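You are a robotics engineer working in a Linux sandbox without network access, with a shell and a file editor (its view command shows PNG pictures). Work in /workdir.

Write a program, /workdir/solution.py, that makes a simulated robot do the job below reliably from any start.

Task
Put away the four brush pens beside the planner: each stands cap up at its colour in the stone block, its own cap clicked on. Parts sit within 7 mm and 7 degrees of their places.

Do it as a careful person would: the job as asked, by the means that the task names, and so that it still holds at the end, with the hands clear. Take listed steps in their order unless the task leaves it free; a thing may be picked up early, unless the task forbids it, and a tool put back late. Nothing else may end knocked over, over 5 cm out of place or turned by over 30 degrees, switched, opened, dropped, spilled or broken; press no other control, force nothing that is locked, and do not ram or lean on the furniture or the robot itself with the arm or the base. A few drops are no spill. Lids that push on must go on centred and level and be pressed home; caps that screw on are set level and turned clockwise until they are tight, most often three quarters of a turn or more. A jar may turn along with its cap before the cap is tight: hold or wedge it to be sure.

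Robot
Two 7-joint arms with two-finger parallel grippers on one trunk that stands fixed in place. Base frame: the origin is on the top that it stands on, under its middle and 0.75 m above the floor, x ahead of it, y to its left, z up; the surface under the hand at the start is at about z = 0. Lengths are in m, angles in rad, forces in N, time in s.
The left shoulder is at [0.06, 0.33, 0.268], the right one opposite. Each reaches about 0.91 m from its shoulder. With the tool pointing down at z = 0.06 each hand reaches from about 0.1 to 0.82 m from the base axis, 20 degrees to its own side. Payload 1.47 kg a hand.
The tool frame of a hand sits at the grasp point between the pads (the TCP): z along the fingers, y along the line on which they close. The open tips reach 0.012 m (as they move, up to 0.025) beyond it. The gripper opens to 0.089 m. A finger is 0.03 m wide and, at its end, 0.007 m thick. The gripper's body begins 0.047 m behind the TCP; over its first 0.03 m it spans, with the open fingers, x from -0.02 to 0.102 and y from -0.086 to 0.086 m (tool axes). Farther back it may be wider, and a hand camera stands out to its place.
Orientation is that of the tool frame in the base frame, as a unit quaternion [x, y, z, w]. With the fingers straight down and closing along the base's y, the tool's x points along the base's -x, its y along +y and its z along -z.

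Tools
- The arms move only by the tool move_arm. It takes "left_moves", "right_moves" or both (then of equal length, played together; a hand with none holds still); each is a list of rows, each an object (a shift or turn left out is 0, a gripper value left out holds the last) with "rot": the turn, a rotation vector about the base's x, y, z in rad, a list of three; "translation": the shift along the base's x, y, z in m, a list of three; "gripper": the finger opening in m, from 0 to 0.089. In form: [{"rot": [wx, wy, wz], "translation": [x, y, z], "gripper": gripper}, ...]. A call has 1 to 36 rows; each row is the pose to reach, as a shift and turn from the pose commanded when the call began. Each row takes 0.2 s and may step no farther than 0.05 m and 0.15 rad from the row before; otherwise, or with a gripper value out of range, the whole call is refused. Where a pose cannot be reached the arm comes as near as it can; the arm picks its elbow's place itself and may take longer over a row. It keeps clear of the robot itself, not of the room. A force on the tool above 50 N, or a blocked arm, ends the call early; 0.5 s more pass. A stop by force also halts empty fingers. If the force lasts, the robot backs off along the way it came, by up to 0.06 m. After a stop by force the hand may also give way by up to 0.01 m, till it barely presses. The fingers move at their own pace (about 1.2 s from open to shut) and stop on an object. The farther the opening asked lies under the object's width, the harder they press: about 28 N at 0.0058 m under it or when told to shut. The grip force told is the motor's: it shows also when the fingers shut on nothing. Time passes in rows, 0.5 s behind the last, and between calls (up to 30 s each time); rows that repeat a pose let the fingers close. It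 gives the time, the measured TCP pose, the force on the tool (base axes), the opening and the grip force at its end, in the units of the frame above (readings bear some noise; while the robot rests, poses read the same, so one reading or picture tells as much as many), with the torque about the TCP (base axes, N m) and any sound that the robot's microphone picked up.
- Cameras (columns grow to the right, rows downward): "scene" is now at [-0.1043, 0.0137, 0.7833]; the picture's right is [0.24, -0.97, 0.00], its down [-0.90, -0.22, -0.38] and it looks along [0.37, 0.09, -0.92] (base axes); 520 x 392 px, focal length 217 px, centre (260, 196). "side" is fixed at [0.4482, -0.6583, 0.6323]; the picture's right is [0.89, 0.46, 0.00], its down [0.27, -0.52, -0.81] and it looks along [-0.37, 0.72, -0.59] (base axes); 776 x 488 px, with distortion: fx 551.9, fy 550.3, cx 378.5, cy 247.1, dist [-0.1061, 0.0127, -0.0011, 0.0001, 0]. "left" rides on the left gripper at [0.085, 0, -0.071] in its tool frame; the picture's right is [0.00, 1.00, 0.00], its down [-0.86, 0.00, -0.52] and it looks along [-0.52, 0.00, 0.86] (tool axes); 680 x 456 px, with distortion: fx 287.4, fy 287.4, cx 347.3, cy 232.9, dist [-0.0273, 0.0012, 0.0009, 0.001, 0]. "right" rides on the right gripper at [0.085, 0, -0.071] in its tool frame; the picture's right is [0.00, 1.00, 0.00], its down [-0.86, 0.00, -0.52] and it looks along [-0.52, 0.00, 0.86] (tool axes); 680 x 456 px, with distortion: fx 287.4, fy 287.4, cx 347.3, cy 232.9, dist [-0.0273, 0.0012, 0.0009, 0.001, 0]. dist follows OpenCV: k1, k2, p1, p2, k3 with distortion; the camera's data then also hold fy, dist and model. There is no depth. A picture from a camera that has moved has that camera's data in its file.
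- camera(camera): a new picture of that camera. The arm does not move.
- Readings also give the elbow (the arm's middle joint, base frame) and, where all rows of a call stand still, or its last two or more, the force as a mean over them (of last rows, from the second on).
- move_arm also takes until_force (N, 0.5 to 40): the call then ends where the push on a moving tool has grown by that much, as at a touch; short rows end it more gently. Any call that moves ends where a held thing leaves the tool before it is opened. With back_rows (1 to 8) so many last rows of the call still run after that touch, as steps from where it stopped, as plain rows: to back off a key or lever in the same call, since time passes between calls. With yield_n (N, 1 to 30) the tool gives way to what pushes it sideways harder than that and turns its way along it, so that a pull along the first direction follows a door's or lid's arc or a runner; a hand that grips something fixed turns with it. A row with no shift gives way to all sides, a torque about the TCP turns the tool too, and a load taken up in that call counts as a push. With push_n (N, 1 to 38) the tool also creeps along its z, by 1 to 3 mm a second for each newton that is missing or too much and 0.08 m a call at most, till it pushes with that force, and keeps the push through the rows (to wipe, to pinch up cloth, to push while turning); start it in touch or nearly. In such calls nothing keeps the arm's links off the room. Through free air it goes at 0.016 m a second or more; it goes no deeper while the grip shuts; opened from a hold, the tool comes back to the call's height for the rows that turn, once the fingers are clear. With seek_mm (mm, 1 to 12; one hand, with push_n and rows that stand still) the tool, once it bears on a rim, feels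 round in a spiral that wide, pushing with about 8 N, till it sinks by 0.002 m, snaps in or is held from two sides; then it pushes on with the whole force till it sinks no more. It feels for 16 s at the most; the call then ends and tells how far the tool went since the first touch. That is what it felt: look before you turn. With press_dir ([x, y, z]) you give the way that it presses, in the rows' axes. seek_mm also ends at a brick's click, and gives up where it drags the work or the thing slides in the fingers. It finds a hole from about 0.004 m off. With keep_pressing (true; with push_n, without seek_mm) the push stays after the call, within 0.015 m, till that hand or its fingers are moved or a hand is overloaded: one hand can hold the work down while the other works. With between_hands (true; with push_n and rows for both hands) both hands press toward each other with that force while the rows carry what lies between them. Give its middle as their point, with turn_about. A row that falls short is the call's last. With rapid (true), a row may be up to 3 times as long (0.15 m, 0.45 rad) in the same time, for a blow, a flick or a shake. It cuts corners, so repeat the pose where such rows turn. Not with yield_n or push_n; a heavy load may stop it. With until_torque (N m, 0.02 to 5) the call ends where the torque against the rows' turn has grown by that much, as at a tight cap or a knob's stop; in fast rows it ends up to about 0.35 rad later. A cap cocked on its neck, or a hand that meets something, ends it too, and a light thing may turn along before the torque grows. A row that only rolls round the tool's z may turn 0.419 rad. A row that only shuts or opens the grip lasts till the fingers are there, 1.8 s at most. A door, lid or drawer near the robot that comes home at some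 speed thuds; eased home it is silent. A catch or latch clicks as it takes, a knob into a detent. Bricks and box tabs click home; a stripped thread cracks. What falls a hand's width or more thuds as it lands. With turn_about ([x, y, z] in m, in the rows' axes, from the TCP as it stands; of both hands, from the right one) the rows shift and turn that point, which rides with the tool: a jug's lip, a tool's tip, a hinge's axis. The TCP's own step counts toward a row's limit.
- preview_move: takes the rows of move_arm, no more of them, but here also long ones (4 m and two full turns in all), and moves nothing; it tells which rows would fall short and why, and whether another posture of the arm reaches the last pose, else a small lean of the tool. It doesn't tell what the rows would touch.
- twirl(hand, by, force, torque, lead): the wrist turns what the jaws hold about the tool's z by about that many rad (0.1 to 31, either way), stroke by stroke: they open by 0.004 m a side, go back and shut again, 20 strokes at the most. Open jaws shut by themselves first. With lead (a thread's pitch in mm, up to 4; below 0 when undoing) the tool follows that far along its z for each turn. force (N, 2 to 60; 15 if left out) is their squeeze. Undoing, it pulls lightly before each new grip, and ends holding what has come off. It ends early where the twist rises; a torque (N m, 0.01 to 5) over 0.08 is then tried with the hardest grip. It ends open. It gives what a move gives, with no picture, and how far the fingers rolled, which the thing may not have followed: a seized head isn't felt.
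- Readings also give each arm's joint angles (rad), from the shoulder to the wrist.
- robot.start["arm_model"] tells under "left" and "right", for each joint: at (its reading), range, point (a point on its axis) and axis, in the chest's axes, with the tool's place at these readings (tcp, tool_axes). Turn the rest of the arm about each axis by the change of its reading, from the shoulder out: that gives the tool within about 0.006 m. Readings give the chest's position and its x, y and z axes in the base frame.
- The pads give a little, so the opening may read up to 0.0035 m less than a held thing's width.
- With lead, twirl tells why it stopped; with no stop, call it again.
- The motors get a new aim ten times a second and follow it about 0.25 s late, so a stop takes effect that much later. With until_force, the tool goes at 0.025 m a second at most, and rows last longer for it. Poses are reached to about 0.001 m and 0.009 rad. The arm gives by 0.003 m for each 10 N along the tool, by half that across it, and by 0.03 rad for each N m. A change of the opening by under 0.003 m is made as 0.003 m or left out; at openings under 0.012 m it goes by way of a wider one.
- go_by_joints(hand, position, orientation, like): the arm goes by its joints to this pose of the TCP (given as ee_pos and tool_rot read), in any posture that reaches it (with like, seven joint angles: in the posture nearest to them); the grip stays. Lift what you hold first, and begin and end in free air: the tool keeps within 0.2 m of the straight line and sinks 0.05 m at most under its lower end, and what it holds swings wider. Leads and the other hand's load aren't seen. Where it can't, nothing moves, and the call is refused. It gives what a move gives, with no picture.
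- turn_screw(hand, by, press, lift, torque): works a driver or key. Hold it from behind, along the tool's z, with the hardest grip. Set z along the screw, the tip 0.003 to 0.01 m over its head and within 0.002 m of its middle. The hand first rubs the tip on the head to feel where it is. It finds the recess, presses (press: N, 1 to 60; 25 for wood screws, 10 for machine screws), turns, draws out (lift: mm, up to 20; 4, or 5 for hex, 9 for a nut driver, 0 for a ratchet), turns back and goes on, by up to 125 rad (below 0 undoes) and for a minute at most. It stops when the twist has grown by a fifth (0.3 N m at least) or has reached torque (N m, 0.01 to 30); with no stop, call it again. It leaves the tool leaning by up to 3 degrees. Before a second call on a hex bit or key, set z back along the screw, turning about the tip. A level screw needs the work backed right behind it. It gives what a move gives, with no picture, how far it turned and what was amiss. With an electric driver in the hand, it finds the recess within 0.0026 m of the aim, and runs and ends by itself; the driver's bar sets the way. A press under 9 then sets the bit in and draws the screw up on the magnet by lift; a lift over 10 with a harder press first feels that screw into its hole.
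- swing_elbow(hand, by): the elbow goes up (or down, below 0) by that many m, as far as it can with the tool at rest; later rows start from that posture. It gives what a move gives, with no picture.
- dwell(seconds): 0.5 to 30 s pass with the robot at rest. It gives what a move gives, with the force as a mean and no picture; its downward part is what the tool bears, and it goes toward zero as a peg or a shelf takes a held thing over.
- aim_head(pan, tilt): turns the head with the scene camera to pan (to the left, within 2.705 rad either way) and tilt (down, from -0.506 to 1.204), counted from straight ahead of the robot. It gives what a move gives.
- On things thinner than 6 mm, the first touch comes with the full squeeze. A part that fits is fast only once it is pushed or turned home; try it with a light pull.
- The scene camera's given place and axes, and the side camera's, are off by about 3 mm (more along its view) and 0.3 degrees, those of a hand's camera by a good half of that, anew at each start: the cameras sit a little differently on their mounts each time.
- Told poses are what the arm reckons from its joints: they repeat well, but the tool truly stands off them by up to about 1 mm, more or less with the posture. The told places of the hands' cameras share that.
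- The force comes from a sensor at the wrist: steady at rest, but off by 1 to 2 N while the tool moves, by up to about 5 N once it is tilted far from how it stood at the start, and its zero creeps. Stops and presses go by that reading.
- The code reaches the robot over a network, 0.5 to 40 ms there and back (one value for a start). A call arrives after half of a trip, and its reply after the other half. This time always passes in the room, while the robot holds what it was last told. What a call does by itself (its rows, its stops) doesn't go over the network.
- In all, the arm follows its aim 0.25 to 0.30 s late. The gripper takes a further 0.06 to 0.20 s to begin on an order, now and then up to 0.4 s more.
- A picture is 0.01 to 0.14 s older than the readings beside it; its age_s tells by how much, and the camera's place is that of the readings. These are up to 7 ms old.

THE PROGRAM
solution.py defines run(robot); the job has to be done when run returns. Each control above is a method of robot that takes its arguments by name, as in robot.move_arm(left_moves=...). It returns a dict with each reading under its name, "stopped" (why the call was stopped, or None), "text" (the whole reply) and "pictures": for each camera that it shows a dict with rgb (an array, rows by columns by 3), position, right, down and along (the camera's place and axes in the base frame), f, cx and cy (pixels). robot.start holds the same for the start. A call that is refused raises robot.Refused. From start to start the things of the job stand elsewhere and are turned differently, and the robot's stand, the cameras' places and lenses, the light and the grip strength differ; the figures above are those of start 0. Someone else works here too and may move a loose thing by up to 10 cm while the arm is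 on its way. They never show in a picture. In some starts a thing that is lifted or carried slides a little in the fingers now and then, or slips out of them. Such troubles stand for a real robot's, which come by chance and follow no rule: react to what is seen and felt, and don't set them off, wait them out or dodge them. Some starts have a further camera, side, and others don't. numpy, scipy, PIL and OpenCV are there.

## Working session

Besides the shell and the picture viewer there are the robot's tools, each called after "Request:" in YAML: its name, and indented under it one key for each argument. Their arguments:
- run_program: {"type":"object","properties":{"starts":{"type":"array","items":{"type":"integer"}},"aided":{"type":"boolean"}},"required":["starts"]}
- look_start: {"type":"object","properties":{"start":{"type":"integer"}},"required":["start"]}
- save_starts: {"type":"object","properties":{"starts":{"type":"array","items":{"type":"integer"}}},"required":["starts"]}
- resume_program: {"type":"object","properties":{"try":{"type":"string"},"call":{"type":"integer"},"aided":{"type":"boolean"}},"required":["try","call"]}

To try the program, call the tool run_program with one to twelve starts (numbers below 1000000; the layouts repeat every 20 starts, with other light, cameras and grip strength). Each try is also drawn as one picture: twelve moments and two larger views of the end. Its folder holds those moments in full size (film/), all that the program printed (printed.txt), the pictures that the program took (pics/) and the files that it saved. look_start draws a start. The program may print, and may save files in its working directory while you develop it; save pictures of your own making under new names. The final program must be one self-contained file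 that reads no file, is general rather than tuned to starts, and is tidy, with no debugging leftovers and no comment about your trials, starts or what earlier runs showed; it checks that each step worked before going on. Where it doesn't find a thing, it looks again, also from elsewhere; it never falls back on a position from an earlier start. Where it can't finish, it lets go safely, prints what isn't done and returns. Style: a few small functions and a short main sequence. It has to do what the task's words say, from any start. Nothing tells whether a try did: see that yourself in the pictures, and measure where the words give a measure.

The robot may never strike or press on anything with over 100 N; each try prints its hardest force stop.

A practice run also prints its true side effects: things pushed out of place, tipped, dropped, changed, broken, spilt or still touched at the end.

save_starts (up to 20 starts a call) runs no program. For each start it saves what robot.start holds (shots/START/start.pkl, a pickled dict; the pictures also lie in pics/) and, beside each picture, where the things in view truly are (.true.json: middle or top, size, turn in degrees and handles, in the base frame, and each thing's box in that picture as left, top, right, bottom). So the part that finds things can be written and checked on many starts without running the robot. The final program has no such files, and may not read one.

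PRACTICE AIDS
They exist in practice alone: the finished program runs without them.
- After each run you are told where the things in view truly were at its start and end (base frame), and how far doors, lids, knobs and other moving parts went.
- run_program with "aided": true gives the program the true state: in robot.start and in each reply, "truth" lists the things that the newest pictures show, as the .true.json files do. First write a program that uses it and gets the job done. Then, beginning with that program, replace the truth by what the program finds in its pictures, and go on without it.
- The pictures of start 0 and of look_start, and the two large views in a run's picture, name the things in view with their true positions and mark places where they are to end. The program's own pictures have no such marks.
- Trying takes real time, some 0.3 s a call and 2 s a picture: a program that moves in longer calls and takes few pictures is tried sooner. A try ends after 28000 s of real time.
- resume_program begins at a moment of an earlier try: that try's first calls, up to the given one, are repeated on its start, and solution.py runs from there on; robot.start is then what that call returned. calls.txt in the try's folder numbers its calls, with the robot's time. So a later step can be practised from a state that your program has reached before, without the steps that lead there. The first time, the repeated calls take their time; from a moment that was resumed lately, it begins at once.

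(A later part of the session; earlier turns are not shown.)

```bash
cd /workdir; cat src/c_see.py
```

```text
# ---------------------------------------------------------------- seeing

COLOURS = {"ochre": (155, 120, 55), "sand": (195, 175, 150), "sage": (95, 105, 80), "rose": (140, 95, 95)}
CAP_TINTS = np.array([[0.92, 0.3, -0.75], [1.13, 0.69, 0.46], [0.41, 0.2, -0.14], [0.78, 0.1, -0.02]])  # log(body / collar)
PEN_TINTS = np.array([  # log(brush / cone), log(dotted / plain)
    [[0.18, -0.28, -0.74], [0.19, 0.07, -0.01]], [[0.3, -0.07, -0.23], [0.26, 0.15, 0.11]],
    [[0.08, -0.22, -0.42], [0.07, 0.05, 0.01]], [[0.16, -0.36, -0.46], [0.13, 0.02, 0.01]]])
PEN_TEAL = 0.166  # from the butt to the brush
PEN_OUTLINE = 0.001 * np.array([[-3, 0, 30, 138, 142, 153, 166, 178], [0, 8, 9.5, 9.5, 8.3, 7.8, 4.5, 0]])  # along, width
NECK = 0.157  # the height of a standing pen's plain part, above its lettering
CAP_COLLAR = 0.0175  # the teal part at the mouth
SWATCH_OFFSET, SWATCH_HALF = 0.0268, np.array([0.0146, 0.011])


@dataclass(eq=False)
class Rod:
    """A pen or a cap; its axis runs from the butt to the tip, or from the closed end to the mouth."""
    kind: str
    middle: np.ndarray
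    axis: np.ndarray
    costs: np.ndarray = 0.0  # how badly each of the colours fits it
    colour: str = None


@dataclass
class Block:
    middle: np.ndarray  # of the row of holes, on the top
    angle: float
    costs: np.ndarray  # how badly each of the colours has fitted each swatch so far

    def __post_init__(self):
        self.row, self.side = heading(self.angle), heading(self.angle - np.pi / 2)
        places = linear_sum_assignment(self.costs.T)[1]
        self.holes = {colour: self.middle + HOLE_ROW[k] * self.row for colour, k in zip(COLOURS, places)}


def sample(pic, points):
    """The picture's colours at a grid of points in space; black where they are out of view."""
    rel = points - pic["position"]
    depth = np.maximum(rel @ pic["along"], 1e-3)
    x, y = rel @ pic["right"] / depth, rel @ pic["down"] / depth
    k1, k2, p1, p2, k3 = pic.get("dist", np.zeros(5))
    r2 = np.minimum(x * x + y * y, 4.0)
    radial = 1 + r2 * (k1 + r2 * (k2 + r2 * k3))
    u = pic["f"] * (x * radial + 2 * p1 * x * y + p2 * (r2 + 2 * x * x)) + pic["cx"] - 0.5
    v = pic.get("fy", pic["f"]) * (y * radial + p1 * (r2 + 2 * y * y) + 2 * p2 * x * y) + pic["cy"] - 0.5
    return cv2.remap(pic["rgb"].astype(np.float32), u.astype(np.float32), v.astype(np.float32), cv2.INTER_LINEAR)


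def grid(origin, first, along_first, second, along_second):
    """Points of a plane, indexed by the steps along its first and its second direction."""
    return origin + along_first[:, None, None] * first + along_second[None, :, None] * second


def top_view(pic, centre, half, pitch):
    steps = np.arange(-half, half, pitch)
    points = grid(centre, heading(0), steps, heading(np.pi / 2), steps)
    return sample(pic, points), points


def teal(rgb):
    """From 0 to 1: how surely a colour is that of the barrels."""
    excess = (np.minimum(rgb[..., 1], rgb[..., 2]) - rgb[..., 0]) / (rgb.max(-1) + 15)
    return np.clip((excess - 0.07) / 0.09, 0, 1)


def chroma(rgb):
    logs = np.log(np.asarray(rgb, float) + 8)
    return logs - logs.mean(-1, keepdims=True)


def colour_costs(rgb):
    return np.linalg.norm(chroma(rgb) - chroma(list(COLOURS.values())), axis=1)


def centre_line(pic, middle, axis, side, half, reach=0.008):
    """Shift and turn a line, within the plane of axis and side, onto the middle of the teal band near it."""
    along, across = np.arange(-half, half, 0.001), np.arange(-reach, reach + 1e-6, 0.0004)
    for _ in range(3):
        band = teal(sample(pic, grid(middle, axis, along, side, across)))
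        full = band.sum(1) * 0.0004 > 0.004
        if full.sum() < 0.3 * len(along):
            return None
        offsets, stations = band[full] @ across / band[full].sum(1), along[full]
        weights = np.ones(len(stations))
        for _ in range(4):
            slope, offset = np.polyfit(stations, offsets, 1, w=weights)
            weights = 1 / np.hypot(1, (offsets - slope * stations - offset) / 0.0003)
        middle, axis, side = middle + offset * side, unit(axis + slope * side), unit(side - slope * axis)
    return middle, axis


def strip(pic, origin, axis, along, reach):
    """The colours on a band along a line, turned to face the camera, in steps of 0.5 mm across."""
    side = unit(np.cross(axis, origin - pic["position"]))
    return sample(pic, grid(origin, axis, along, side, np.arange(-reach, reach + 1e-6, 0.0005)))


def teal_run(rgb):
    """The last row of the stretch in which the middle of a strip is teal."""
    total = np.cumsum(teal(rgb).max(1) - 0.75)
    return np.argmax(total - np.minimum.accumulate(total))


def dark_widths(rgb):
    """How wide the dark band down the middle of a strip is in each row; its narrower side counts."""
    red, middle = rgb[..., 0] + 5, rgb.shape[1] // 2
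    dark = np.clip((0.8 - red / np.percentile(red, 85, axis=1, keepdims=True)) / 0.3, 0, 1)
    halves = [np.maximum.accumulate(half[:, -16:], axis=1) for half in (dark[:, :middle], dark[:, :middle:-1])]
    return np.minimum(*halves).sum(1) * 0.001


def match_pen(pic, middle, axis):
    """The uncapped pen on this line, if there is one: a dark band of a pen's outline, teal but for the brush.
    One end may be marred by a neighbour."""
    along = np.arange(-200, 201) * 0.001
    rgb = strip(pic, middle, axis, along, 0.016)
    rows = dark_widths(rgb), teal(rgb[:, 26:39]).max(1), ~rgb[:, [20, 44]].any(-1).all(1)
    fits = []
    for way, scale in itertools.product((1, -1), np.arange(0.96, 1.17, 0.02)):
        reach = round(102 * scale)
        stations = PEN_LENGTH / 2 + way * along[200 - reach:201 + reach] / scale
        barrel = (stations > -0.002) & (stations < PEN_TEAL)
        width, tint, unseen = (sliding_window_view(row, len(stations)) for row in rows)
        misfit = np.minimum(np.abs(width / scale - np.interp(stations, *PEN_OUTLINE)) / 0.003, 1) + np.abs(tint - barrel) / 2
        misfit[unseen] = 1.5
        ends = [misfit[:, np.abs(stations - end) < 0.012].mean(1) for end in (0, PEN_TEAL)]
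        total = misfit[:, barrel].mean(1) + np.min(ends, 0) + 0.3 * np.max(ends, 0)
        fits.append((total.min(), way, along[total.argmin() + reach], unseen[total.argmin(), 5:-5].any()))
    total, way, shift, cut_off = min(fits)
    return Rod("pen", middle + shift * axis, way * axis) if total < 1.0 and not cut_off else None


def pen_at(pic, middle, axis):
    line = centre_line(pic, middle, axis, np.cross(UP, axis), 0.06)
    return line and match_pen(pic, *line)


def cap_at(pic, collar):
    """The cap whose teal collar is here, if a body of one of the four colours joins it."""
    core = slice(15, 34)

    def view(angle, near, far):
        return strip(pic, collar, -heading(angle), np.arange(near, far, 0.001), 0.012)

    def stands_out(angle):
        logs = np.log(view(angle, 0.014, 0.052) + 8)
        profile = logs[:20].mean(0)
        around = [profile[:6].mean(0), profile[-6:].mean(0), logs[-4:, core].mean((0, 1))]
        contrast = np.minimum([np.linalg.norm(profile[core] - other, axis=1).mean() for other in around], 0.6)
        return contrast.min() + 0.2 * contrast.mean() - 2 * np.linalg.norm(logs[:20, core].std(0), axis=1).mean()

    def sharpness(angle):
        logs = np.log(view(angle, -0.004, 0.034) + 8)
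        return sum(np.square(np.diff(part.mean(0), axis=0)).sum() for part in (logs[:9], logs[16:]))

    rough = max(np.radians(np.arange(0, 360, 5)), key=stands_out)
    angle = max(rough + np.radians(np.arange(-10, 10.1, 0.5)), key=sharpness)
    body, band = view(angle, 0.015, 0.034)[:, core], view(angle, -0.004, 0.004)[:, core]
    matt = np.argsort(body[..., 2].mean(0))[:7]
    tint = np.log(body[:, matt].mean((0, 1)) + 8) - np.log(band[:, matt].mean((0, 1)) + 8)
    costs = np.linalg.norm(tint - CAP_TINTS, axis=1)
    in_view = view(angle, -0.012, 0.042).any(-1).all()
    if not in_view or stands_out(rough) < 0.15 or costs.min() > 0.4 or teal(body).mean() > 0.1 or teal(band).mean() < 0.5:
        return None
    return Rod("cap", collar - (CAP_LENGTH - CAP_COLLAR) / 2 * heading(angle), heading(angle), costs)


def longest_line(points):
    """The middle and direction of the narrow band that holds the most of these points."""
    def crowd(angle):
        counts, edges = np.histogram((points - points.mean(0)) @ heading(angle), 200, (-0.2, 0.2))
        counts = np.convolve(counts, np.ones(5), "same")
        return counts.max(), angle, edges[counts.argmax()] + 0.001

    _, angle, offset = max(crowd(angle) for angle in np.radians(np.arange(180)))
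    near = np.abs((points - points.mean(0)) @ heading(angle) - offset) < 0.007
    return np.median(points[near], axis=0), heading(angle + np.pi / 2), near


def off_pens(points, pens):
    """Those of the points that lie on none of the pens."""
    for pen in pens:
        along = (points - pen.middle) @ pen.axis
        across = np.linalg.norm(points - pen.middle - along[:, None] * pen.axis, axis=1)
        points = points[(np.abs(along) > PEN_LENGTH / 2 + 0.004) | (across > 0.007)]
    return points


def find_rods(pic, centre, half, pitch=0.001):
    """The loose pens and caps around centre, taken to lie at its height."""
    rgb, points = top_view(pic, centre, half, pitch)
    mask = ndimage.binary_closing(ndimage.gaussian_filter(teal(rgb), 0.0008 / pitch) > 0.5, iterations=2)
    labels, _ = ndimage.label(mask & (points[..., 0] < DESK_DEPTH))
    blobs = [points[box][labels[box] == label] for label, box in enumerate(ndimage.find_objects(labels), 1)]
    pens = []
    for blob in sorted(blobs, key=len, reverse=True):
        blob = off_pens(blob, pens)
        while 200e-6 < len(blob) * pitch ** 2 < 6000e-6:
            middle, axis, near = longest_line(blob)
            pens += filter(None, [pen_at(pic, middle, axis)])
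            blob = off_pens(blob[~near], pens)
    rests = [off_pens(blob, pens) for blob in blobs]
    collars = [rest for rest in rests if 40e-6 < len(rest) * pitch ** 2 < 500e-6 and np.linalg.norm(rest.std(0)) < 0.011]
    rods = pens + [cap_at(pic, collar.mean(0)) for collar in collars]
    return [rod for rod in rods if rod and rod.middle[0] < DESK_DEPTH]


def block_template(angle, pitch):
    steps = np.arange(-0.11, 0.11 + 1e-6, pitch)
    points = grid(np.zeros(3), heading(0), steps, heading(np.pi / 2), steps)
    along, across = points @ heading(angle), points @ heading(angle - np.pi / 2)
    local = np.abs(along[..., None] - HOLE_ROW).min(-1)
    shade = np.where((np.abs(along) < 0.093) & (np.abs(across - 0.007) < 0.0355), 1.0, 0.5)
    shade[(local < SWATCH_HALF[0]) & (np.abs(across - SWATCH_OFFSET) < SWATCH_HALF[1])] = 0.4
    shade[np.hypot(local, across) < 0.008] = 0.3
    return shade.astype(np.float32), ((np.abs(along) < 0.097) & (np.abs(across - 0.007) < 0.038)).astype(np.float32)


def edge_offsets(pic, spots, outward, reach, brightness):
    """How far from each spot, along its direction, the picture brightens fastest, and how fast."""
    steps = np.arange(-reach, reach, 0.0002)
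    profiles = brightness(sample(pic, spots[:, None] + steps[:, None] * outward[:, None]), axis=-1)
    rise = ndimage.gaussian_filter1d(profiles, 3, order=1)
    return steps[rise.argmax(1)], rise.max(1)


def mount_error(pic, hand):
    """How far a hand's camera truly sits from its nominal place, in the tool frame, going by the open fingers."""
    spots, outward = [], []
    for side, edge in itertools.product((1, -1), FINGER_EDGES):
        start, end = (edge + [0, hand.width / 2, 0]) * [1, side, 1]
        spots += list(np.linspace(start, end, 12))
        outward += [side * unit(np.cross(start - CAMERA, end - start))] * 12
    spots, outward, error = np.array(spots), np.array(outward), np.zeros(3)
    for reach in (0.006, 0.003, 0.002):
        offsets, _ = edge_offsets(pic, hand.pos + (spots - error) @ hand.rot.T, outward @ hand.rot.T, reach, np.max)
        error += least_squares(lambda v: (outward @ v + offsets) / 0.0003, np.zeros(3), loss="cauchy").x
    return error


def fit_swatches(pic, middle, angle):
    """Move the block's pose onto the edges of its swatches; also tells what share of them agrees."""
    steps = np.linspace(-0.8, 0.8, 9)
    sides = [((sign, t), (sign, 0)) for sign in (-1, 1) for t in steps]
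    sides += [(spot[::-1], normal[::-1]) for spot, normal in sides]
    spots = np.array([[x, SWATCH_OFFSET] + SWATCH_HALF * spot for x in HOLE_ROW for spot, _ in sides])
    normals = np.array([normal for _ in HOLE_ROW for _, normal in sides])
    for reach in (0.005, 0.003, 0.002):
        axes = np.array([heading(angle), heading(angle - np.pi / 2)])
        arms, outward = spots @ axes, normals @ axes
        offsets, rise = edge_offsets(pic, middle + arms, outward, reach, np.min)
        rates = np.column_stack([outward[:, :2], np.cross(arms, outward)[:, 2], np.ones(len(spots))])
        fit = least_squares(lambda v: rates @ v - offsets, np.zeros(4), loss="cauchy", f_scale=0.0004,
                            x_scale=[1, 1, 20, 1], gtol=1e-14)
        middle, angle = middle + [*fit.x[:2], 0], angle + fit.x[2]
    return middle, angle, np.mean((np.abs(fit.fun) < 0.0007) & (rise > 0.8))


def block_guesses(pic, centre, half, pitch=0.002):
    """The likeliest poses of the block around centre, each also shifted by one hole."""
    rgb, points = top_view(pic, np.array([*centre[:2], BLOCK_TOP]), half + 0.11, pitch)
    white = ndimage.gaussian_filter(rgb.min(-1), 0.7)
    found = []
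    for angle in np.radians(np.arange(0, 360, 4)):
        template, mask = block_template(angle, pitch)
        scores = np.nan_to_num(cv2.matchTemplate(white, template, cv2.TM_CCOEFF_NORMED, mask=mask), posinf=0, neginf=0)
        scores[scores > 1] = 0
        peak = np.unravel_index(scores.argmax(), scores.shape)
        found.append((scores.max(), angle, points[tuple(np.array(peak) + len(template) // 2)]))
    return [(middle + shift * heading(angle), angle)
            for _, angle, middle in sorted(found, key=lambda f: -f[0])[:5] for shift in (0, -0.045, 0.045)]


def find_block(pic, centre, half, known):
    """The block as this picture shows it, if it does; where it was last known to stand counts for something."""
    fits = [fit_swatches(pic, *guess) for guess in block_guesses(pic, centre, half)]
    if known:
        *pose, agreeing = fit_swatches(pic, known.middle, known.angle)
        fits.append((*pose, agreeing + 0.08))
    middle, angle, agreeing = max(fits, key=lambda fit: fit[2])
    if agreeing < 0.5:
        return None
    row, side = heading(angle), heading(angle - np.pi / 2)
    patches = [sample(pic, grid(middle + x * row + SWATCH_OFFSET * side, row, np.linspace(-0.012, 0.012, 13),
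                                side, np.linspace(-0.008, 0.008, 9))) for x in HOLE_ROW]
    costs = np.minimum([colour_costs(np.median(patch, axis=(0, 1))) for patch in patches], 0.3)
    return Block(middle, angle, costs + (known.costs if known else 0))


def triangulate(pics, points):
    """Where the sight lines from each picture's camera through its point come closest."""
    across = [np.eye(3) - np.outer(ray, ray) for ray in (unit(p - pic["position"]) for pic, p in zip(pics, points))]
    return np.linalg.solve(sum(across), sum(a @ pic["position"] for a, pic in zip(across, pics)))


def stereo_line(pics, lines, near):
    """The line in space that shows as each picture's (point, direction): its point nearest to near, and its axis."""
    normals = np.array([unit(np.cross(point - pic["position"], axis)) for pic, (point, axis) in zip(pics, lines)])
    axis = unit(np.cross(*normals))
    axis *= np.sign(axis @ lines[0][1])
    levels = [normal @ pic["position"] for normal, pic in zip(normals, pics)]
    return np.linalg.solve(np.vstack([normals, axis]), [*levels, axis @ near]), axis


def stereo_rod(pics, rods):
    """One rod in space from how it shows in two pictures."""
    if rods[0].kind == "cap":
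        collars = [rod.middle + (CAP_LENGTH - CAP_COLLAR) / 2 * rod.axis for rod in rods]
        middle = triangulate(pics, collars) - (CAP_LENGTH - CAP_COLLAR) / 2 * rods[0].axis
        return Rod("cap", middle, unit(rods[0].axis + rods[1].axis), (rods[0].costs + rods[1].costs) / 2)
    pen = match_pen(pics[0], *stereo_line(pics, [(rod.middle, rod.axis) for rod in rods], rods[0].middle))
    if pen:
        pen.costs = sum(pen_colour_costs(pic, pen) for pic in pics)
    return pen


def pen_tints(pic, pen):
    """How a pen's brush differs from the cone behind it, and its dotted stretch from the plain barrel."""
    butt, stations = pen.middle - PEN_LENGTH / 2 * pen.axis, np.arange(0.14, 0.185, 0.0005)

    def shade(start, end, reach):
        return np.log(strip(pic, butt, pen.axis, np.arange(start, end, 0.0005), reach).mean((0, 1)) + 8)

    edge = stations[teal_run(strip(pic, butt, pen.axis, stations, 0.0005))]
    return np.array([shade(edge + 0.002, edge + 0.006, 0.0005) - shade(edge - 0.007, edge - 0.0015, 0.0005),
                     shade(0.031, 0.053, 0.003) - (shade(0.015, 0.021, 0.003) + shade(0.064, 0.072, 0.003)) / 2])


def pen_colour_costs(pic, pen):
    """How badly each of the four colours fits a pen; hue counts for more than brightness."""
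    off = (pen_tints(pic, pen) - PEN_TINTS) * [[1], [2]]
    return np.linalg.norm(off - 0.75 * off.mean(-1, keepdims=True), axis=(1, 2))


def held_pen(pic, hand, pen):
    """The pen in the tool frame, from where its two ends show; pen is how it was last known to sit there."""
    pivot = pen.middle - pen.axis * pen.middle[0] / pen.axis[0]
    line = centre_line(pic, hand.pos + hand.rot @ (pivot + [0.04, 0, 0]), hand.rot[:, 0], hand.rot[:, 1], 0.022)
    if line is None:
        return None
    pivot[1] = hand.rot[:, 1] @ (line[0] - hand.pos)
    upper, lower = np.arange(0.02, 0.105, 0.0003), np.arange(-0.025, -0.125, -0.0005)
    last = teal_run(strip(pic, hand.pos + hand.rot @ pivot, hand.rot[:, 0], upper, 0.003))
    red = np.percentile(strip(pic, hand.pos + hand.rot @ pivot, hand.rot[:, 0], lower, 0.0025)[..., 0], 25, axis=1)
    rise = ndimage.gaussian_filter1d(np.log(red + 30), 3, order=1)
    butt = np.argmax(rise > 0.35 * rise.max())
    butt += np.argmax(rise[butt:butt + 10])
    if rise.max() < 0.04 or not 30 < last < len(upper) - 5:
        return None
    sights = [unit(pivot + [end, 0, 0] - hand.eye) for end in (lower[butt], upper[last])]
    return seat_pen(pivot, hand.eye, sights, [(-PEN_LENGTH / 2, -0.0043), (PEN_TEAL - PEN_LENGTH / 2, -0.002)])


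def seat_pen(pivot, eye, sights, marks):
    """Slide and turn a pen through the pivot, between the pads, till its marks (along, outward) lie on the sights."""
    def pose(v):
        return pivot + v[0] * pitched(np.eye(3), v[1])[:, 0], pitched(np.eye(3), v[1])

    def misses(v):
        middle, rot = pose(v)
        return [np.cross(sight, middle + rot @ [along, 0, out] - eye)[1] * 1e3
                for sight, (along, out) in zip(sights, marks)]

    middle, rot = pose(least_squares(misses, [0.0, 0.0]).x)
    return Rod("pen", middle, rot[:, 0])


def upright_line(pic, neck):
    """How the neck of a pen that stands about here shows: a point and a direction."""
    return centre_line(pic, neck, UP, unit(np.cross(UP, neck - pic["position"])), 0.015, reach=0.013)
```

```bash
cd /workdir; cat src/d_paths.py src/e_job.py; cat src/z_dev.py; cat ld.py
```

```text
# ---------------------------------------------------------------- paths

FIXED_POSTS = [[0, 0, 0.055, 0, 0.14], [-0.03, 0, 0.035, 0, 0.9], [1.58, 0, 1.0, 0, 0.16]]  # x, y, radius, bottom, top
HOVER, DEPTH = 0.035, 0.03  # of a pen's butt: over its hole, and in it when it is let go
ENTRY = 0.05  # of a cap over its seat, clear of the brush
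CLEAR = 0.27  # a hand above this height is clear of all the things
OPEN_AIR = np.array([0.38, 0.0, 0.28])
ASIDES = [(-0.04, 0.04), (0.07, 0.0), (-0.07, 0.0)]  # pairs of places from which a rod may be measured


@dataclass
class Grip:
    lean: float
    roll: float
    opening: float
    merit: float


GRIPS = [Grip(0, 0, 0.027, 1.0), Grip(-0.2, 0, 0.027, 0.4), Grip(0.2, 0, 0.027, 0.4)]
GRIPS += [Grip(lean, roll, 0.022, 0.15) for lean in (0, -0.2, 0.2) for roll in (-0.13, 0.13)]


def posts_of(block):
    centre = block.middle + 0.007 * block.side
    posts = [[*(centre + s * block.row)[:2], 0.036, 0, BLOCK_TOP] for s in np.linspace(-0.06, 0.06, 5)]
    return posts + [[*(centre + s * block.row + t * block.side)[:2], 0.012, 0, BLOCK_TOP]
                    for s in (-0.083, 0.083) for t in (-0.026, 0.026)]


def facing(block, rot, aside):
    """The tool's place at which its camera sees the block's swatches past the fingers and what they hold."""
    target = block.middle + (0.085 * (block.side @ rot[:, 1]) + aside) * rot[:, 1]
    return target - rot @ (CAMERA + 0.33 * unit(GAZE + [0.12, 0, 0.07]))


def grasp_pose(rod, grip):
    """Tool place and axes that take a rod by the fingers' ends, just above what it lies on."""
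    rot = pitched(frame(rod.axis, -UP), grip.lean, grip.roll)
    shift = 0.0 if rod.kind == "pen" else -0.004
    raised = 0.0007 + 0.015 * abs(grip.lean) + (grip.opening / 2 + 0.008) * abs(grip.roll)
    return rod.middle + shift * rod.axis - (GRIP_DEPTH + raised) * rot[:, 2], rot


def grasp_path(rod, grip, asides):
    """Entry, on the way, the two looks, above, halfway down, grasp."""
    pos, rot = grasp_pose(rod, grip)
    look = pos + 0.085 * UP + (0.025 if rod.kind == "pen" else 0) * rot[:, 0]
    entry = look + [0.4, 0.4, 1.0] * (OPEN_AIR - look)
    high = [entry, (entry + look) / 2, *(look + aside * rot[:, 1] for aside in asides), pos + 0.085 * UP]
    return [(at, rot, WIDE) for at in high] + [(at, rot, grip.opening) for at in (pos + 0.04 * UP, pos)]


def upright_pose(held, angle, end):
    """Tool place and axes, facing this way, at which a held pen has its butt, or a cap its mouth, down at end."""
    way, length = (1, PEN_LENGTH) if held.kind == "pen" else (-1, CAP_LENGTH)
    rot = frame(way * UP, heading(angle)) @ frame(held.axis, UP).T
    return end + length / 2 * UP - rot @ held.middle, rot


def pen_path(block, held, angle, aside):
    """Look at the block, on the way, ready, the two steps of drawing back, above the hole, in the hole."""
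    above, rot = upright_pose(held, angle, block.holes[held.colour] + HOVER * UP)
    inside, tilted = above - (HOVER + DEPTH) * UP, pitched(frame(UP, heading(angle)), -np.pi / 4)
    look, ready = facing(block, tilted, aside), above + 0.04 * UP - 0.02 * heading(angle)
    return [(look, tilted, 0.01), ((look + ready) / 2, pitched(rot, -np.pi / 8), 0.01), (ready, rot, 0.02),
            (inside + 0.06 * UP - 0.045 * heading(angle), rot, 0.02), (inside - 0.025 * heading(angle), rot, 0.02),
            (above, rot, 0.02), (inside, rot, 0.02)]


def cap_path(block, held, angle, aside):
    """Look at the block, on the way, the two looks at the pen, above the tip, pressed home."""
    home, rot = upright_pose(held, angle, np.array([*block.holes[held.colour][:2], CAPPED_TOP - CAP_LENGTH]))
    tilted = frame(-heading(angle), -UP)
    look, ready = facing(block, tilted, aside), home + 0.045 * UP - 0.04 * heading(angle)
    return [(look, tilted, 0.013), ((look + ready) / 2, pitched(rot, np.pi / 4), 0.013),
            (ready - 0.03 * rot[:, 1], rot, 0.013), (ready + 0.03 * rot[:, 1], rot, 0.013),
            (home + ENTRY * UP, rot, 0.022), (home, rot, 0.022)]


DELIVERY = {"pen": pen_path, "cap": cap_path}


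# ---------------------------------------------------------------- the job

WORK_MIDDLE = np.array([0.3, 0.0, 0.0055])
LOOKOUTS = [(0.3, 0.03), (0.42, -0.18), (0.42, 0.18), (0.3, -0.3), (0.3, 0.3), (0.45, -0.42), (0.45, 0.42), (0.22, -0.1)]
PARKED = np.array([1.3, -0.2, -2.3, 1.85, -0.15, 1.4, -1.0])  # hand and elbow outward, the shoulder's bulge backward
PROBES = 0.001 * np.array([  # ahead and aside, to feel for a pen's tip or, more widely, for a hole
    [0, 0], [-2, 0], [2, 0], [-1, 1.6], [1, -1.6], [1, 1.6], [-1, -1.6], [-4, 0], [4, 0], [-3, -1.6], [3, 1.6]])
ATTEMPTS = 16


def nearest(rods, like, within):
    """The rod of the same kind that lies nearest to a given one, if it is near enough."""
    rods = [rod for rod in rods if rod.kind == like.kind and np.linalg.norm(rod.middle - like.middle) < within]
    return min(rods, key=lambda rod: np.linalg.norm(rod.middle - like.middle), default=None)


def in_tool(rod, pos, rot):
    return Rod(rod.kind, (rod.middle - pos) @ rot, rod.axis @ rot, colour=rod.colour)


def name_colours(rods, colours):
    """Give each of the colours to the rod that it fits, all of them at once."""
    for rod in rods:
        rod.colour = None
    columns = [list(COLOURS).index(colour) for colour in colours]
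    costs = np.array([rod.costs[columns] for rod in rods]).reshape(len(rods), len(columns))
    for i, k in zip(*linear_sum_assignment(costs)):
        rods[i].colour = colours[k]


class Job:
    def __init__(self, robot):
        self.hands = [Hand(robot, "left"), Hand(robot, "right")]
        self.hand, self.route, self.block, self.loose = self.hands[0], None, None, []
        self.to_do = {"pen": set(COLOURS), "cap": set(COLOURS)}
        self.filled = set()  # the holes that hold a pen, or may do so
        self.tries = dict.fromkeys(COLOURS, 0)

    # ---- getting about

    def other(self, hand):
        return self.hands[hand is self.hands[0]]

    def posts(self, hand, but=None):
        """All that an arm has to keep clear of, as upright cylinders."""
        posts = FIXED_POSTS + [[*each.base[:2], 0.06, 0, 0.3] for each in self.hands]
        posts += [[*self.other(hand).base[:2], 0.07, 0.22, 0.6]]
        if self.block:
            posts += posts_of(self.block)
            posts += [[*self.block.holes[colour][:2], 0.007, 0, CAPPED_TOP] for colour in self.filled - {but}]
        return np.array(posts)

    def park(self, hand):
        if np.abs(hand.joints - PARKED).max() > 0.2:
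            hand.travel(PARKED, self.posts(hand))

    def call_on(self, hand):
        """Give one hand the desk to itself."""
        self.park(self.other(hand))
        self.hand = hand

    def plan_delivery(self, hand, held, aside=0.0):
        """The best way for a hand to face at a rod's hole: rating, bearing and the joint angles to begin in.
        To cap a pen, the hand has to see it with no other in line."""
        hole = self.block.holes[held.colour]
        beside = any(np.linalg.norm(self.block.holes[other] - hole) < 0.1 for other in self.filled - {held.colour})
        angles = [angle for angle in np.radians(np.arange(70, 300, 10))
                  if held.kind == "pen" or not beside or abs(heading(angle) @ self.block.row) < 0.75]
        paths = [DELIVERY[held.kind](self.block, held, angle, aside) for angle in angles]
        rating, index, joints = hand.plan(paths, self.posts(hand, but=held.colour))
        return rating, angles[index], joints

    def choose_grasp(self, rod):
        """The hand, grip, route and posture that suit a rod and, if its colour is known, the way to its hole."""
        options = []
        for grip, hand in itertools.product(GRIPS, self.hands):
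            if options and max(option[0] for option in options) >= 0.7 * grip.merit:
                break
            routes = [grasp_path(rod, grip, asides) for asides in ASIDES]
            rating, index, joints = hand.plan(routes, self.posts(hand), HALF_LENGTH[rod.kind])
            if rating > 0 and rod.colour:
                rating = min(rating, 3 * self.plan_delivery(hand, in_tool(rod, *grasp_pose(rod, grip)))[0])
            options.append((rating * grip.merit, hand, grip, routes[index], joints))
        rating, *choice = max(options, key=lambda option: option[0])
        if rating <= 0:
            raise Trouble(f"no hand can take the {rod.kind} at {rod.middle.round(2)}")
        return choice

    # ---- finding

    def overlook(self, spot):
        """Look down on the desk from above a spot; notes the block and gives what seems to lie about."""
        hand, rot = self.hands[int(spot[1] < 0)], pitched(frame(-heading(0), -UP), 0.5)
        rating, _, joints = hand.plan([[(np.array([*spot, 0.44]) - rot @ CAMERA, rot, WIDE)]], self.posts(hand))
        if rating <= 0:
            return []
        self.call_on(hand)
        hand.travel(joints, self.posts(hand))
        pic = hand.picture()
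        self.block = find_block(pic, spot, 0.28, self.block) or self.block
        return sorted(find_rods(pic, WORK_MIDDLE, 0.6), key=lambda rod: rod.middle[1])

    def inspect(self, rod, within):
        """Bring a hand over a rod and measure it from two places; gives the grip that will take it."""
        for _ in range(3):
            hand, grip, self.route, joints = self.choose_grasp(rod)
            self.call_on(hand)
            hand.travel(joints, self.posts(hand))
            pics = []
            for pose in self.route[2:4]:
                hand.go(*pose)
                pics.insert(0, hand.picture())
            views = [nearest(find_rods(pic, rod.middle, 0.16, 0.0007), rod, within + 0.008) for pic in pics]
            found = None not in views and stereo_rod(pics, views)
            if not found or not nearest([found], rod, within) or not -0.005 < found.middle[2] < 0.07:
                break
            settled = np.linalg.norm(found.middle - rod.middle) < 0.02 and found.axis @ rod.axis > 0.98
            rod.middle, rod.axis, rod.costs = found.middle, found.axis, found.costs
            if settled:
                return grip
            hand.go(*self.route[0])
        raise Trouble(f"the {rod.kind} is not where it was")

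    def confirm(self, rod):
        """Take a close look at what seems to be a rod; gives it back if it is one."""
        try:
            self.inspect(rod, within=0.035)
            self.hand.go(*self.route[0])
            return rod
        except Trouble:
            self.recover()

    def lying(self, kind, colour):
        return next((rod for rod in self.loose if (rod.kind, rod.colour) == (kind, colour)), None)

    def survey(self):
        """Look from one place after another till all that is left to do is found."""
        known, self.loose = self.loose, []
        for spot in LOOKOUTS:
            for rod in self.overlook(spot):
                if self.block and not nearest(self.loose, rod, 0.025):
                    rod = nearest(known, rod, 0.015) or self.confirm(rod)
                    if rod and not nearest(self.loose, rod, 0.012):
                        self.loose.append(rod)
            for kind in self.to_do:
                name_colours([rod for rod in self.loose if rod.kind == kind], sorted(self.to_do["cap"]))
            if all(self.lying(kind, colour) for kind, colours in self.to_do.items() for colour in colours):
                break
        if self.block is None:
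            raise Trouble("the block is not to be seen")

    # ---- handling

    def pick(self, kind, colour):
        """Take a rod up; gives how it sits in the hand."""
        rod = self.lying(kind, colour)
        if rod is None:
            raise Trouble(f"the {colour} {kind} is not to be seen")
        self.loose.remove(rod)
        grip, hand = self.inspect(rod, within=0.012), self.hand
        flat = abs(rod.axis[2]) < 0.05
        if flat:
            rod.axis = unit(rod.axis * [1, 1, 0])
        pos, rot = grasp_pose(rod, grip)
        hand.go(pos + 0.085 * UP, rot, grip.opening)
        hand.go(pos + 0.02 * UP, rot)
        if hand.move(pos - 0.006 * UP, rot, step=0.0015, until_force=2.5)["stopped"]:
            if hand.pos[2] > pos[2] + 0.005:
                raise Trouble(f"something lies in the way of the fingers at the {colour} {kind}")
            if flat:
                rod.middle[2] += hand.pos[2] - pos[2] + 0.0007
            hand.move(hand.pos + 0.0005 * UP)
        hand.move(grip=0.0)
        hand.keep_hold()
        held = in_tool(rod, hand.pos, hand.rot)
        held.middle[1] = 0
        self.route[-1] = hand.pos, hand.rot, grip.opening
        hand.go(pos + 0.085 * UP)
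        hand.go(self.route[0][0])
        hand.keep_hold()
        return held

    def approach(self, held):
        """Carry a rod to the block, find the block anew and turn the rod upright in front of its hole."""
        hand = self.hand
        for aside in (0, 0.06, -0.06, 0):
            hole = self.block.holes[held.colour]
            rating, angle, joints = self.plan_delivery(hand, held, aside)
            if rating > 0:
                hand.travel(joints, self.posts(hand), HALF_LENGTH[held.kind])
                hand.keep_hold()
                block = find_block(hand.picture(), self.block.middle, 0.12, self.block)
                self.block = block or self.block
                if block and np.linalg.norm(block.holes[held.colour] - hole) < 0.01:
                    path = DELIVERY[held.kind](block, held, angle, aside)
                    hand.go(*path[2][:2])
                    return path, angle
        raise Trouble(f"the {hand.name} hand finds no way to the {held.colour} hole")

    def aim(self, held, hole, angle):
        """Bring the butt of the held pen over a hole, going by how the pen shows in the fingers."""
        hand = self.hand
        for _ in range(4):
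            hand.keep_hold()
            held = held_pen(hand.picture(), hand, held)
            if not held:
                raise Trouble("the pen is not to be seen in the fingers")
            above, rot = upright_pose(held, angle, hole + HOVER * UP)
            if np.linalg.norm(above - hand.pos) < 0.003:
                break
            hand.go(above, rot)
        return held

    def stand(self, colour):
        held = self.pick("pen", colour)
        path, angle = self.approach(held)
        hand, hole = self.hand, self.block.holes[colour]
        self.filled.add(colour)
        held = self.aim(held, hole, angle)
        rim = hole - hand.rot @ (held.middle - PEN_LENGTH / 2 * held.axis)
        for probe in 1.5 * PROBES @ [heading(angle), heading(angle + np.pi / 2)]:
            hand.go(rim + probe + 0.006 * UP)
            hand.move(rim + probe - DEPTH * UP, step=0.002, until_force=8)
            hand.keep_hold()
            if hand.pos[2] < rim[2] - 0.01:
                break
            hand.go(hand.pos + 0.005 * UP)
        else:
            raise Trouble("the pen does not enter its hole")
        hand.move(grip=0.02)
        self.to_do["pen"].discard(colour)
        hand.go(hand.pos - 0.025 * heading(angle))
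        hand.go(hand.pos + 0.06 * UP - 0.02 * heading(angle))
        hand.go(*path[0][:2])

    def lean(self, path, colour):
        """How far the neck of a standing pen is off its hole, as seen from two places."""
        pics, upright = [], np.array([*self.block.holes[colour][:2], NECK])
        for pose in path[2:4]:
            self.hand.go(*pose[:2])
            pics.append(self.hand.picture())
        lines = [upright_line(pic, upright) for pic in pics]
        lean = None if None in lines else stereo_line(pics, [(point, UP) for point, _ in lines], upright)[0] - upright
        if lean is None or np.linalg.norm(lean) > 0.01:
            self.to_do["pen"].add(colour)
            raise Trouble(f"the {colour} pen is not to be seen in its hole")
        self.to_do["pen"].discard(colour)
        return lean

    def slip_on(self, seat, lean, angle):
        """Lower the held cap over a pen's brush, a little elsewhere each time that it catches; tells if it went on."""
        hand, entry = self.hand, seat + 1.2 * lean + ENTRY * UP
        hand.go(entry - 0.03 * heading(angle))
        for probe in PROBES @ [heading(angle), heading(angle + np.pi / 2)]:
            hand.keep_hold()
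            spot = entry + probe + 2 * (CAP_CORNERS - hand.width) * heading(angle)  # it rolls inward onto its flats
            hand.go(spot)
            if not hand.move(spot - 0.034 * UP, step=0.002, until_force=2.5)["stopped"]:
                return True
            hand.keep_hold()
            hand.go(np.array([*hand.pos[:2], entry[2]]))
        hand.go(entry - 0.03 * heading(angle))
        return False

    def cap(self, colour):
        path, angle = self.approach(self.pick("cap", colour))
        hand, seat = self.hand, path[-1][0]
        for _ in range(2):
            lean = self.lean(path, colour)
            if self.slip_on(seat, lean, angle):
                break
        else:
            raise Trouble("the cap does not go onto its pen")
        beyond = np.array([*(hand.pos - 0.6 * lean)[:2], seat[2] - 0.012])
        if not any("snap" in hand.move(beyond, step=0.002, until_force=force)["text"] for force in (10, 16, 24)):
            raise Trouble("the cap does not click")
        hand.move(grip=0.022)
        self.to_do["cap"].discard(colour)
        hand.go(hand.pos - 0.04 * heading(angle))
        hand.go(*path[0][:2])

    def recover(self):
        """Draw the hand out from among the things, and lay what it holds back where that came from."""
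        hand = self.hand
        if hand.pos[2] < CLEAR:
            if hand.holds():
                hand.move(hand.pos + 0.05 * UP)
            else:
                hand.move(grip=min(max(hand.width + 0.004, 0.022), WIDE))
            hand.move(hand.pos - 0.045 * hand.rot[:, 2])
            hand.move(hand.pos + max(CLEAR + 0.03 - hand.pos[2], 0) * UP)
        if hand.holds():
            pos, rot, opening = self.route[-1]
            hand.travel(hand.plan([self.route], self.posts(hand))[2], self.posts(hand), held=0.09)
            hand.go(*self.route[4][:2])
            hand.move(pos, rot, step=0.004, until_force=2)
            hand.move(grip=opening)
            hand.go(*self.route[4][:2])
            hand.go(*self.route[0])
        if hand.width < WIDE - 0.005:
            hand.move(grip=WIDE)

    def crowding(self, colour):
        """How near the loose things of a colour lie to the other colours' holes."""
        return min((np.linalg.norm(rod.middle - hole) for rod in self.loose if rod.colour == colour
                    for other, hole in self.block.holes.items() if other != colour), default=1)

    def work(self):
        """Finish one colour after another; those that keep failing go last."""
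        self.survey()
        for *_, colour in sorted((self.tries[each] // 2, self.crowding(each), each) for each in self.to_do["cap"]):
            self.tries[colour] += 1
            if self.lying("pen", colour) or colour not in self.filled:
                self.stand(colour)
            self.cap(colour)


def run(robot):
    job = Job(robot)
    for attempt in range(ATTEMPTS + 3):
        try:
            job.recover()
            if job.to_do["cap"] and attempt < ATTEMPTS:
                job.work()
            for hand in job.hands:
                job.park(hand)
            break
        except (Trouble, robot.Refused) as trouble:
            print(f"Trying again: {trouble}.")
    for kind, colours in job.to_do.items():
        if colours:
            print(f"Not done: {kind} of {', '.join(sorted(colours))}.")


# ======== dev only
import sys, pickle, traceback
np.set_printoptions(precision=4, suppress=True, linewidth=200)
LOG = []
def _truth(o):
    t = o.get('truth')
    if isinstance(t, dict): t = t['things']
    return {x['name']: x for x in t if 'brush pen' in x['name'] or 'pen cap' in x['name'] or 'block' in x['name']} if t else None
class Recorder:
    def __init__(s, robot): s._r = robot; s.start = robot.start; s.Refused = robot.Refused; s.n = 0
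    def __getattr__(s, name):
        f = getattr(s._r, name)
        def call(**kw):
            fr = sys._getframe(1); st = []
            while fr: st.append(fr.f_code.co_name); fr = fr.f_back
            e = dict(call=name, stack=[x for x in st[::-1] if not x.startswith(('_', '<', 'run'))], kw={k: v for k, v in kw.items() if 'moves' not in k})
            e['hand'] = kw.get('hand') or kw.get('camera') or ('left' if 'left_moves' in kw else 'right')
            try: o = f(**kw)
            except s.Refused as r:
                e['refused'] = str(r); LOG.append(e); raise
            s.n += 1; e['n'] = s.n
            e['reply'] = {k: v for k, v in o.items() if k != 'truth'}; e['truth'] = _truth(o); LOG.append(e)
            return o
        return call
def _wrap(name):
    f = globals()[name]
    def g(*a, **k):
        r = f(*a, **k)
        def plain(x):
            if isinstance(x, (Rod, Block)): return {k: (v.copy() if hasattr(v, 'copy') else v) for k, v in vars(x).items()}
            if isinstance(x, Hand): return dict(pos=x.pos.copy(), rot=x.rot.copy(), width=x.width, name=x.name)
            if isinstance(x, (list, tuple)): return [plain(y) for y in x]
            return x
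        LOG.append(dict(fn=name, args=plain(a), kwargs=k, result=plain(r))); return r
    globals()[name] = g
for _n in ['find_rods', 'find_block', 'stereo_rod', 'pen_colour_costs', 'held_pen', 'held_cap', 'upright_line', 'stereo_line', 'in_tool']:
    if _n in globals(): _wrap(_n)
ATTEMPTS = 7
TRUE_COLOURS = False
_pcc = pen_colour_costs
def pen_colour_costs(pic, pen):
    r = _pcc(pic, pen); T = {}
    for e in LOG: T.update(e.get('truth') or {})
    if not TRUE_COLOURS or not T: return r
    return np.array([np.linalg.norm(np.array(T[c + ' brush pen']['centre']) - pen.middle) * 20 if c + ' brush pen' in T else 9 for c in COLOURS])
_print = print
def print(*a):
    LOG.append(dict(note=' '.join(map(str, a)))); _print(sum('n' in e for e in LOG), *a)
_run = run
def run(robot):
    LOG.append(dict(call='start', stack=[], truth=_truth(robot.start), reply={k: v for k, v in robot.start.items() if k not in ('truth', 'pictures')}))
    try: _run(Recorder(robot))
    except Exception: print(traceback.format_exc()[-700:])
    finally: pickle.dump(LOG, open('log.pkl', 'wb'))
import pickle,sys,glob,os
for f in ['a_head','b_arm','c_see','d_paths','e_job']: exec(open(f'/workdir/src/{f}.py').read())
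exec(open('/workdir/devlib.py').read())
import vis0
def load(p): return pickle.load(open(f'/workdir/runs/{p}/log.pkl','rb'))
def toRod(d): return None if d is None else Rod(d['kind'],d['middle'].copy(),d['axis'].copy(),d['colour'])
def montage(ims,cols=2,sc=1,out='v/a.png',labels=None):
    a=[]
    for i,im in enumerate(ims):
        if isinstance(im,dict): im=im['rgb']
        im=np.ascontiguousarray(np.clip(im,0,255).astype(np.uint8)[...,::-1])
        im=cv2.resize(im,None,fx=sc,fy=sc,interpolation=cv2.INTER_AREA if sc<1 else cv2.INTER_CUBIC)
        cv2.putText(im,str(labels[i] if labels else i),(3,14),0,.5,(0,0,255),1); a.append(im)
    H=max(x.shape[0] for x in a); W=max(x.shape[1] for x in a)
    a=[np.pad(x,((0,H-x.shape[0]+1),(0,W-x.shape[1]+1),(0,0))) for x in a]
    while len(a)%cols: a.append(a[0]*0)
    cv2.imwrite(out,np.vstack([np.hstack(a[i:i+cols]) for i in range(0,len(a),cols)]))
def world_of(L):
    T={}
    for e in L:
        if e.get('truth'):
            for k,v in e['truth'].items(): T.setdefault(k,v)
    return true_world(T)
def old_data():
    D=[]
    for r in ['008_start2','008_start3']:
        L=load(r); blk,rods=world_of(L)
        D+=[(r,e['args'],rods) for e in L if e.get('fn')=='find_rods']
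    for n in range(20):
        blk,rods=true_world(start_truth(n)); P=FakeRobot(n).start['pictures']
        D+=[(f's{n}{h[0]}',(P[h],WORK_MIDDLE,0.6),rods) for h in ('left','right')]
    return D
def swap(s,start,end,new):
    i=s.index(start); j=s.index(end,i); return s[:i]+new+s[j:]
def edit(f,*pairs):
    s=open(f).read()
    for a,b in pairs:
        assert a in s,(f,a); s=s.replace(a,b)
    open(f,'w').write(s)
def replace_def(f,start,end,new):
    s=swap(open(f).read(),start,end,new); open(f,'w').write(s)
def calls_of(run,fn):
    """(n, entry, truth so far) for the logged calls of a function"""
    T={}; n=0; out=[]
    for e in load(run):
        n=e.get('n',n); T={**T,**(e.get('truth') or {})}
        if e.get('fn')==fn: out.append((n,e,T))
    return out
def project(pic,p):
    rel=p-pic['position']; d=rel@pic['along']
    return np.array([pic['f']*(rel@pic['right'])/d+pic['cx'],pic['f']*(rel@pic['down'])/d+pic['cy']])
def lying(T):
    return {k:v for k,v in T.items() if ('brush pen' in k or 'pen cap' in k) and v['centre'][2]<0.07}
def runs(*pre): return sorted(r for r in os.listdir('runs') if r.startswith(pre) and os.path.exists(f'runs/{r}/log.pkl'))
def get_pic(run,n): return list([e for e in load(run) if e.get('n')==n][0]['reply']['pictures'].values())[0]
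_load=load
def load(run):
    """runs before 013 placed the camera differently: put that right"""
    L=_load(run)
    if run>='013' or run<'011': return L
    class H: pass
    pose={}; eye={}; at={}
    for e in L:
        if e.get('call') in ('move_arm','go_by_joints') and 'reply' in e:
            h=e['hand']; r=e['reply']; x=H(); x.pos=np.array(r[h+'_ee_pos']); x.rot=Rotation.from_quat(r[h+'_tool_rot']).as_matrix(); x.width=r[h+'_width']; pose[h]=x
        if e.get('call')=='camera':
            h=e['hand']; x=pose[h]; pic=e['reply']['pictures'][h]
            if h not in eye: eye[h]=CAMERA+mount_error({**pic,'position':x.pos+x.rot@CAMERA},x)
            pic['position']=at[id(pic['rgb'])]=x.pos+x.rot@eye[h]
        def fix(a):
            if isinstance(a,dict) and 'rgb' in a: a['position']=at[id(a['rgb'])]
            elif isinstance(a,list): [fix(b) for b in a]
        if 'fn' in e: fix(e['args'])
    return L
```

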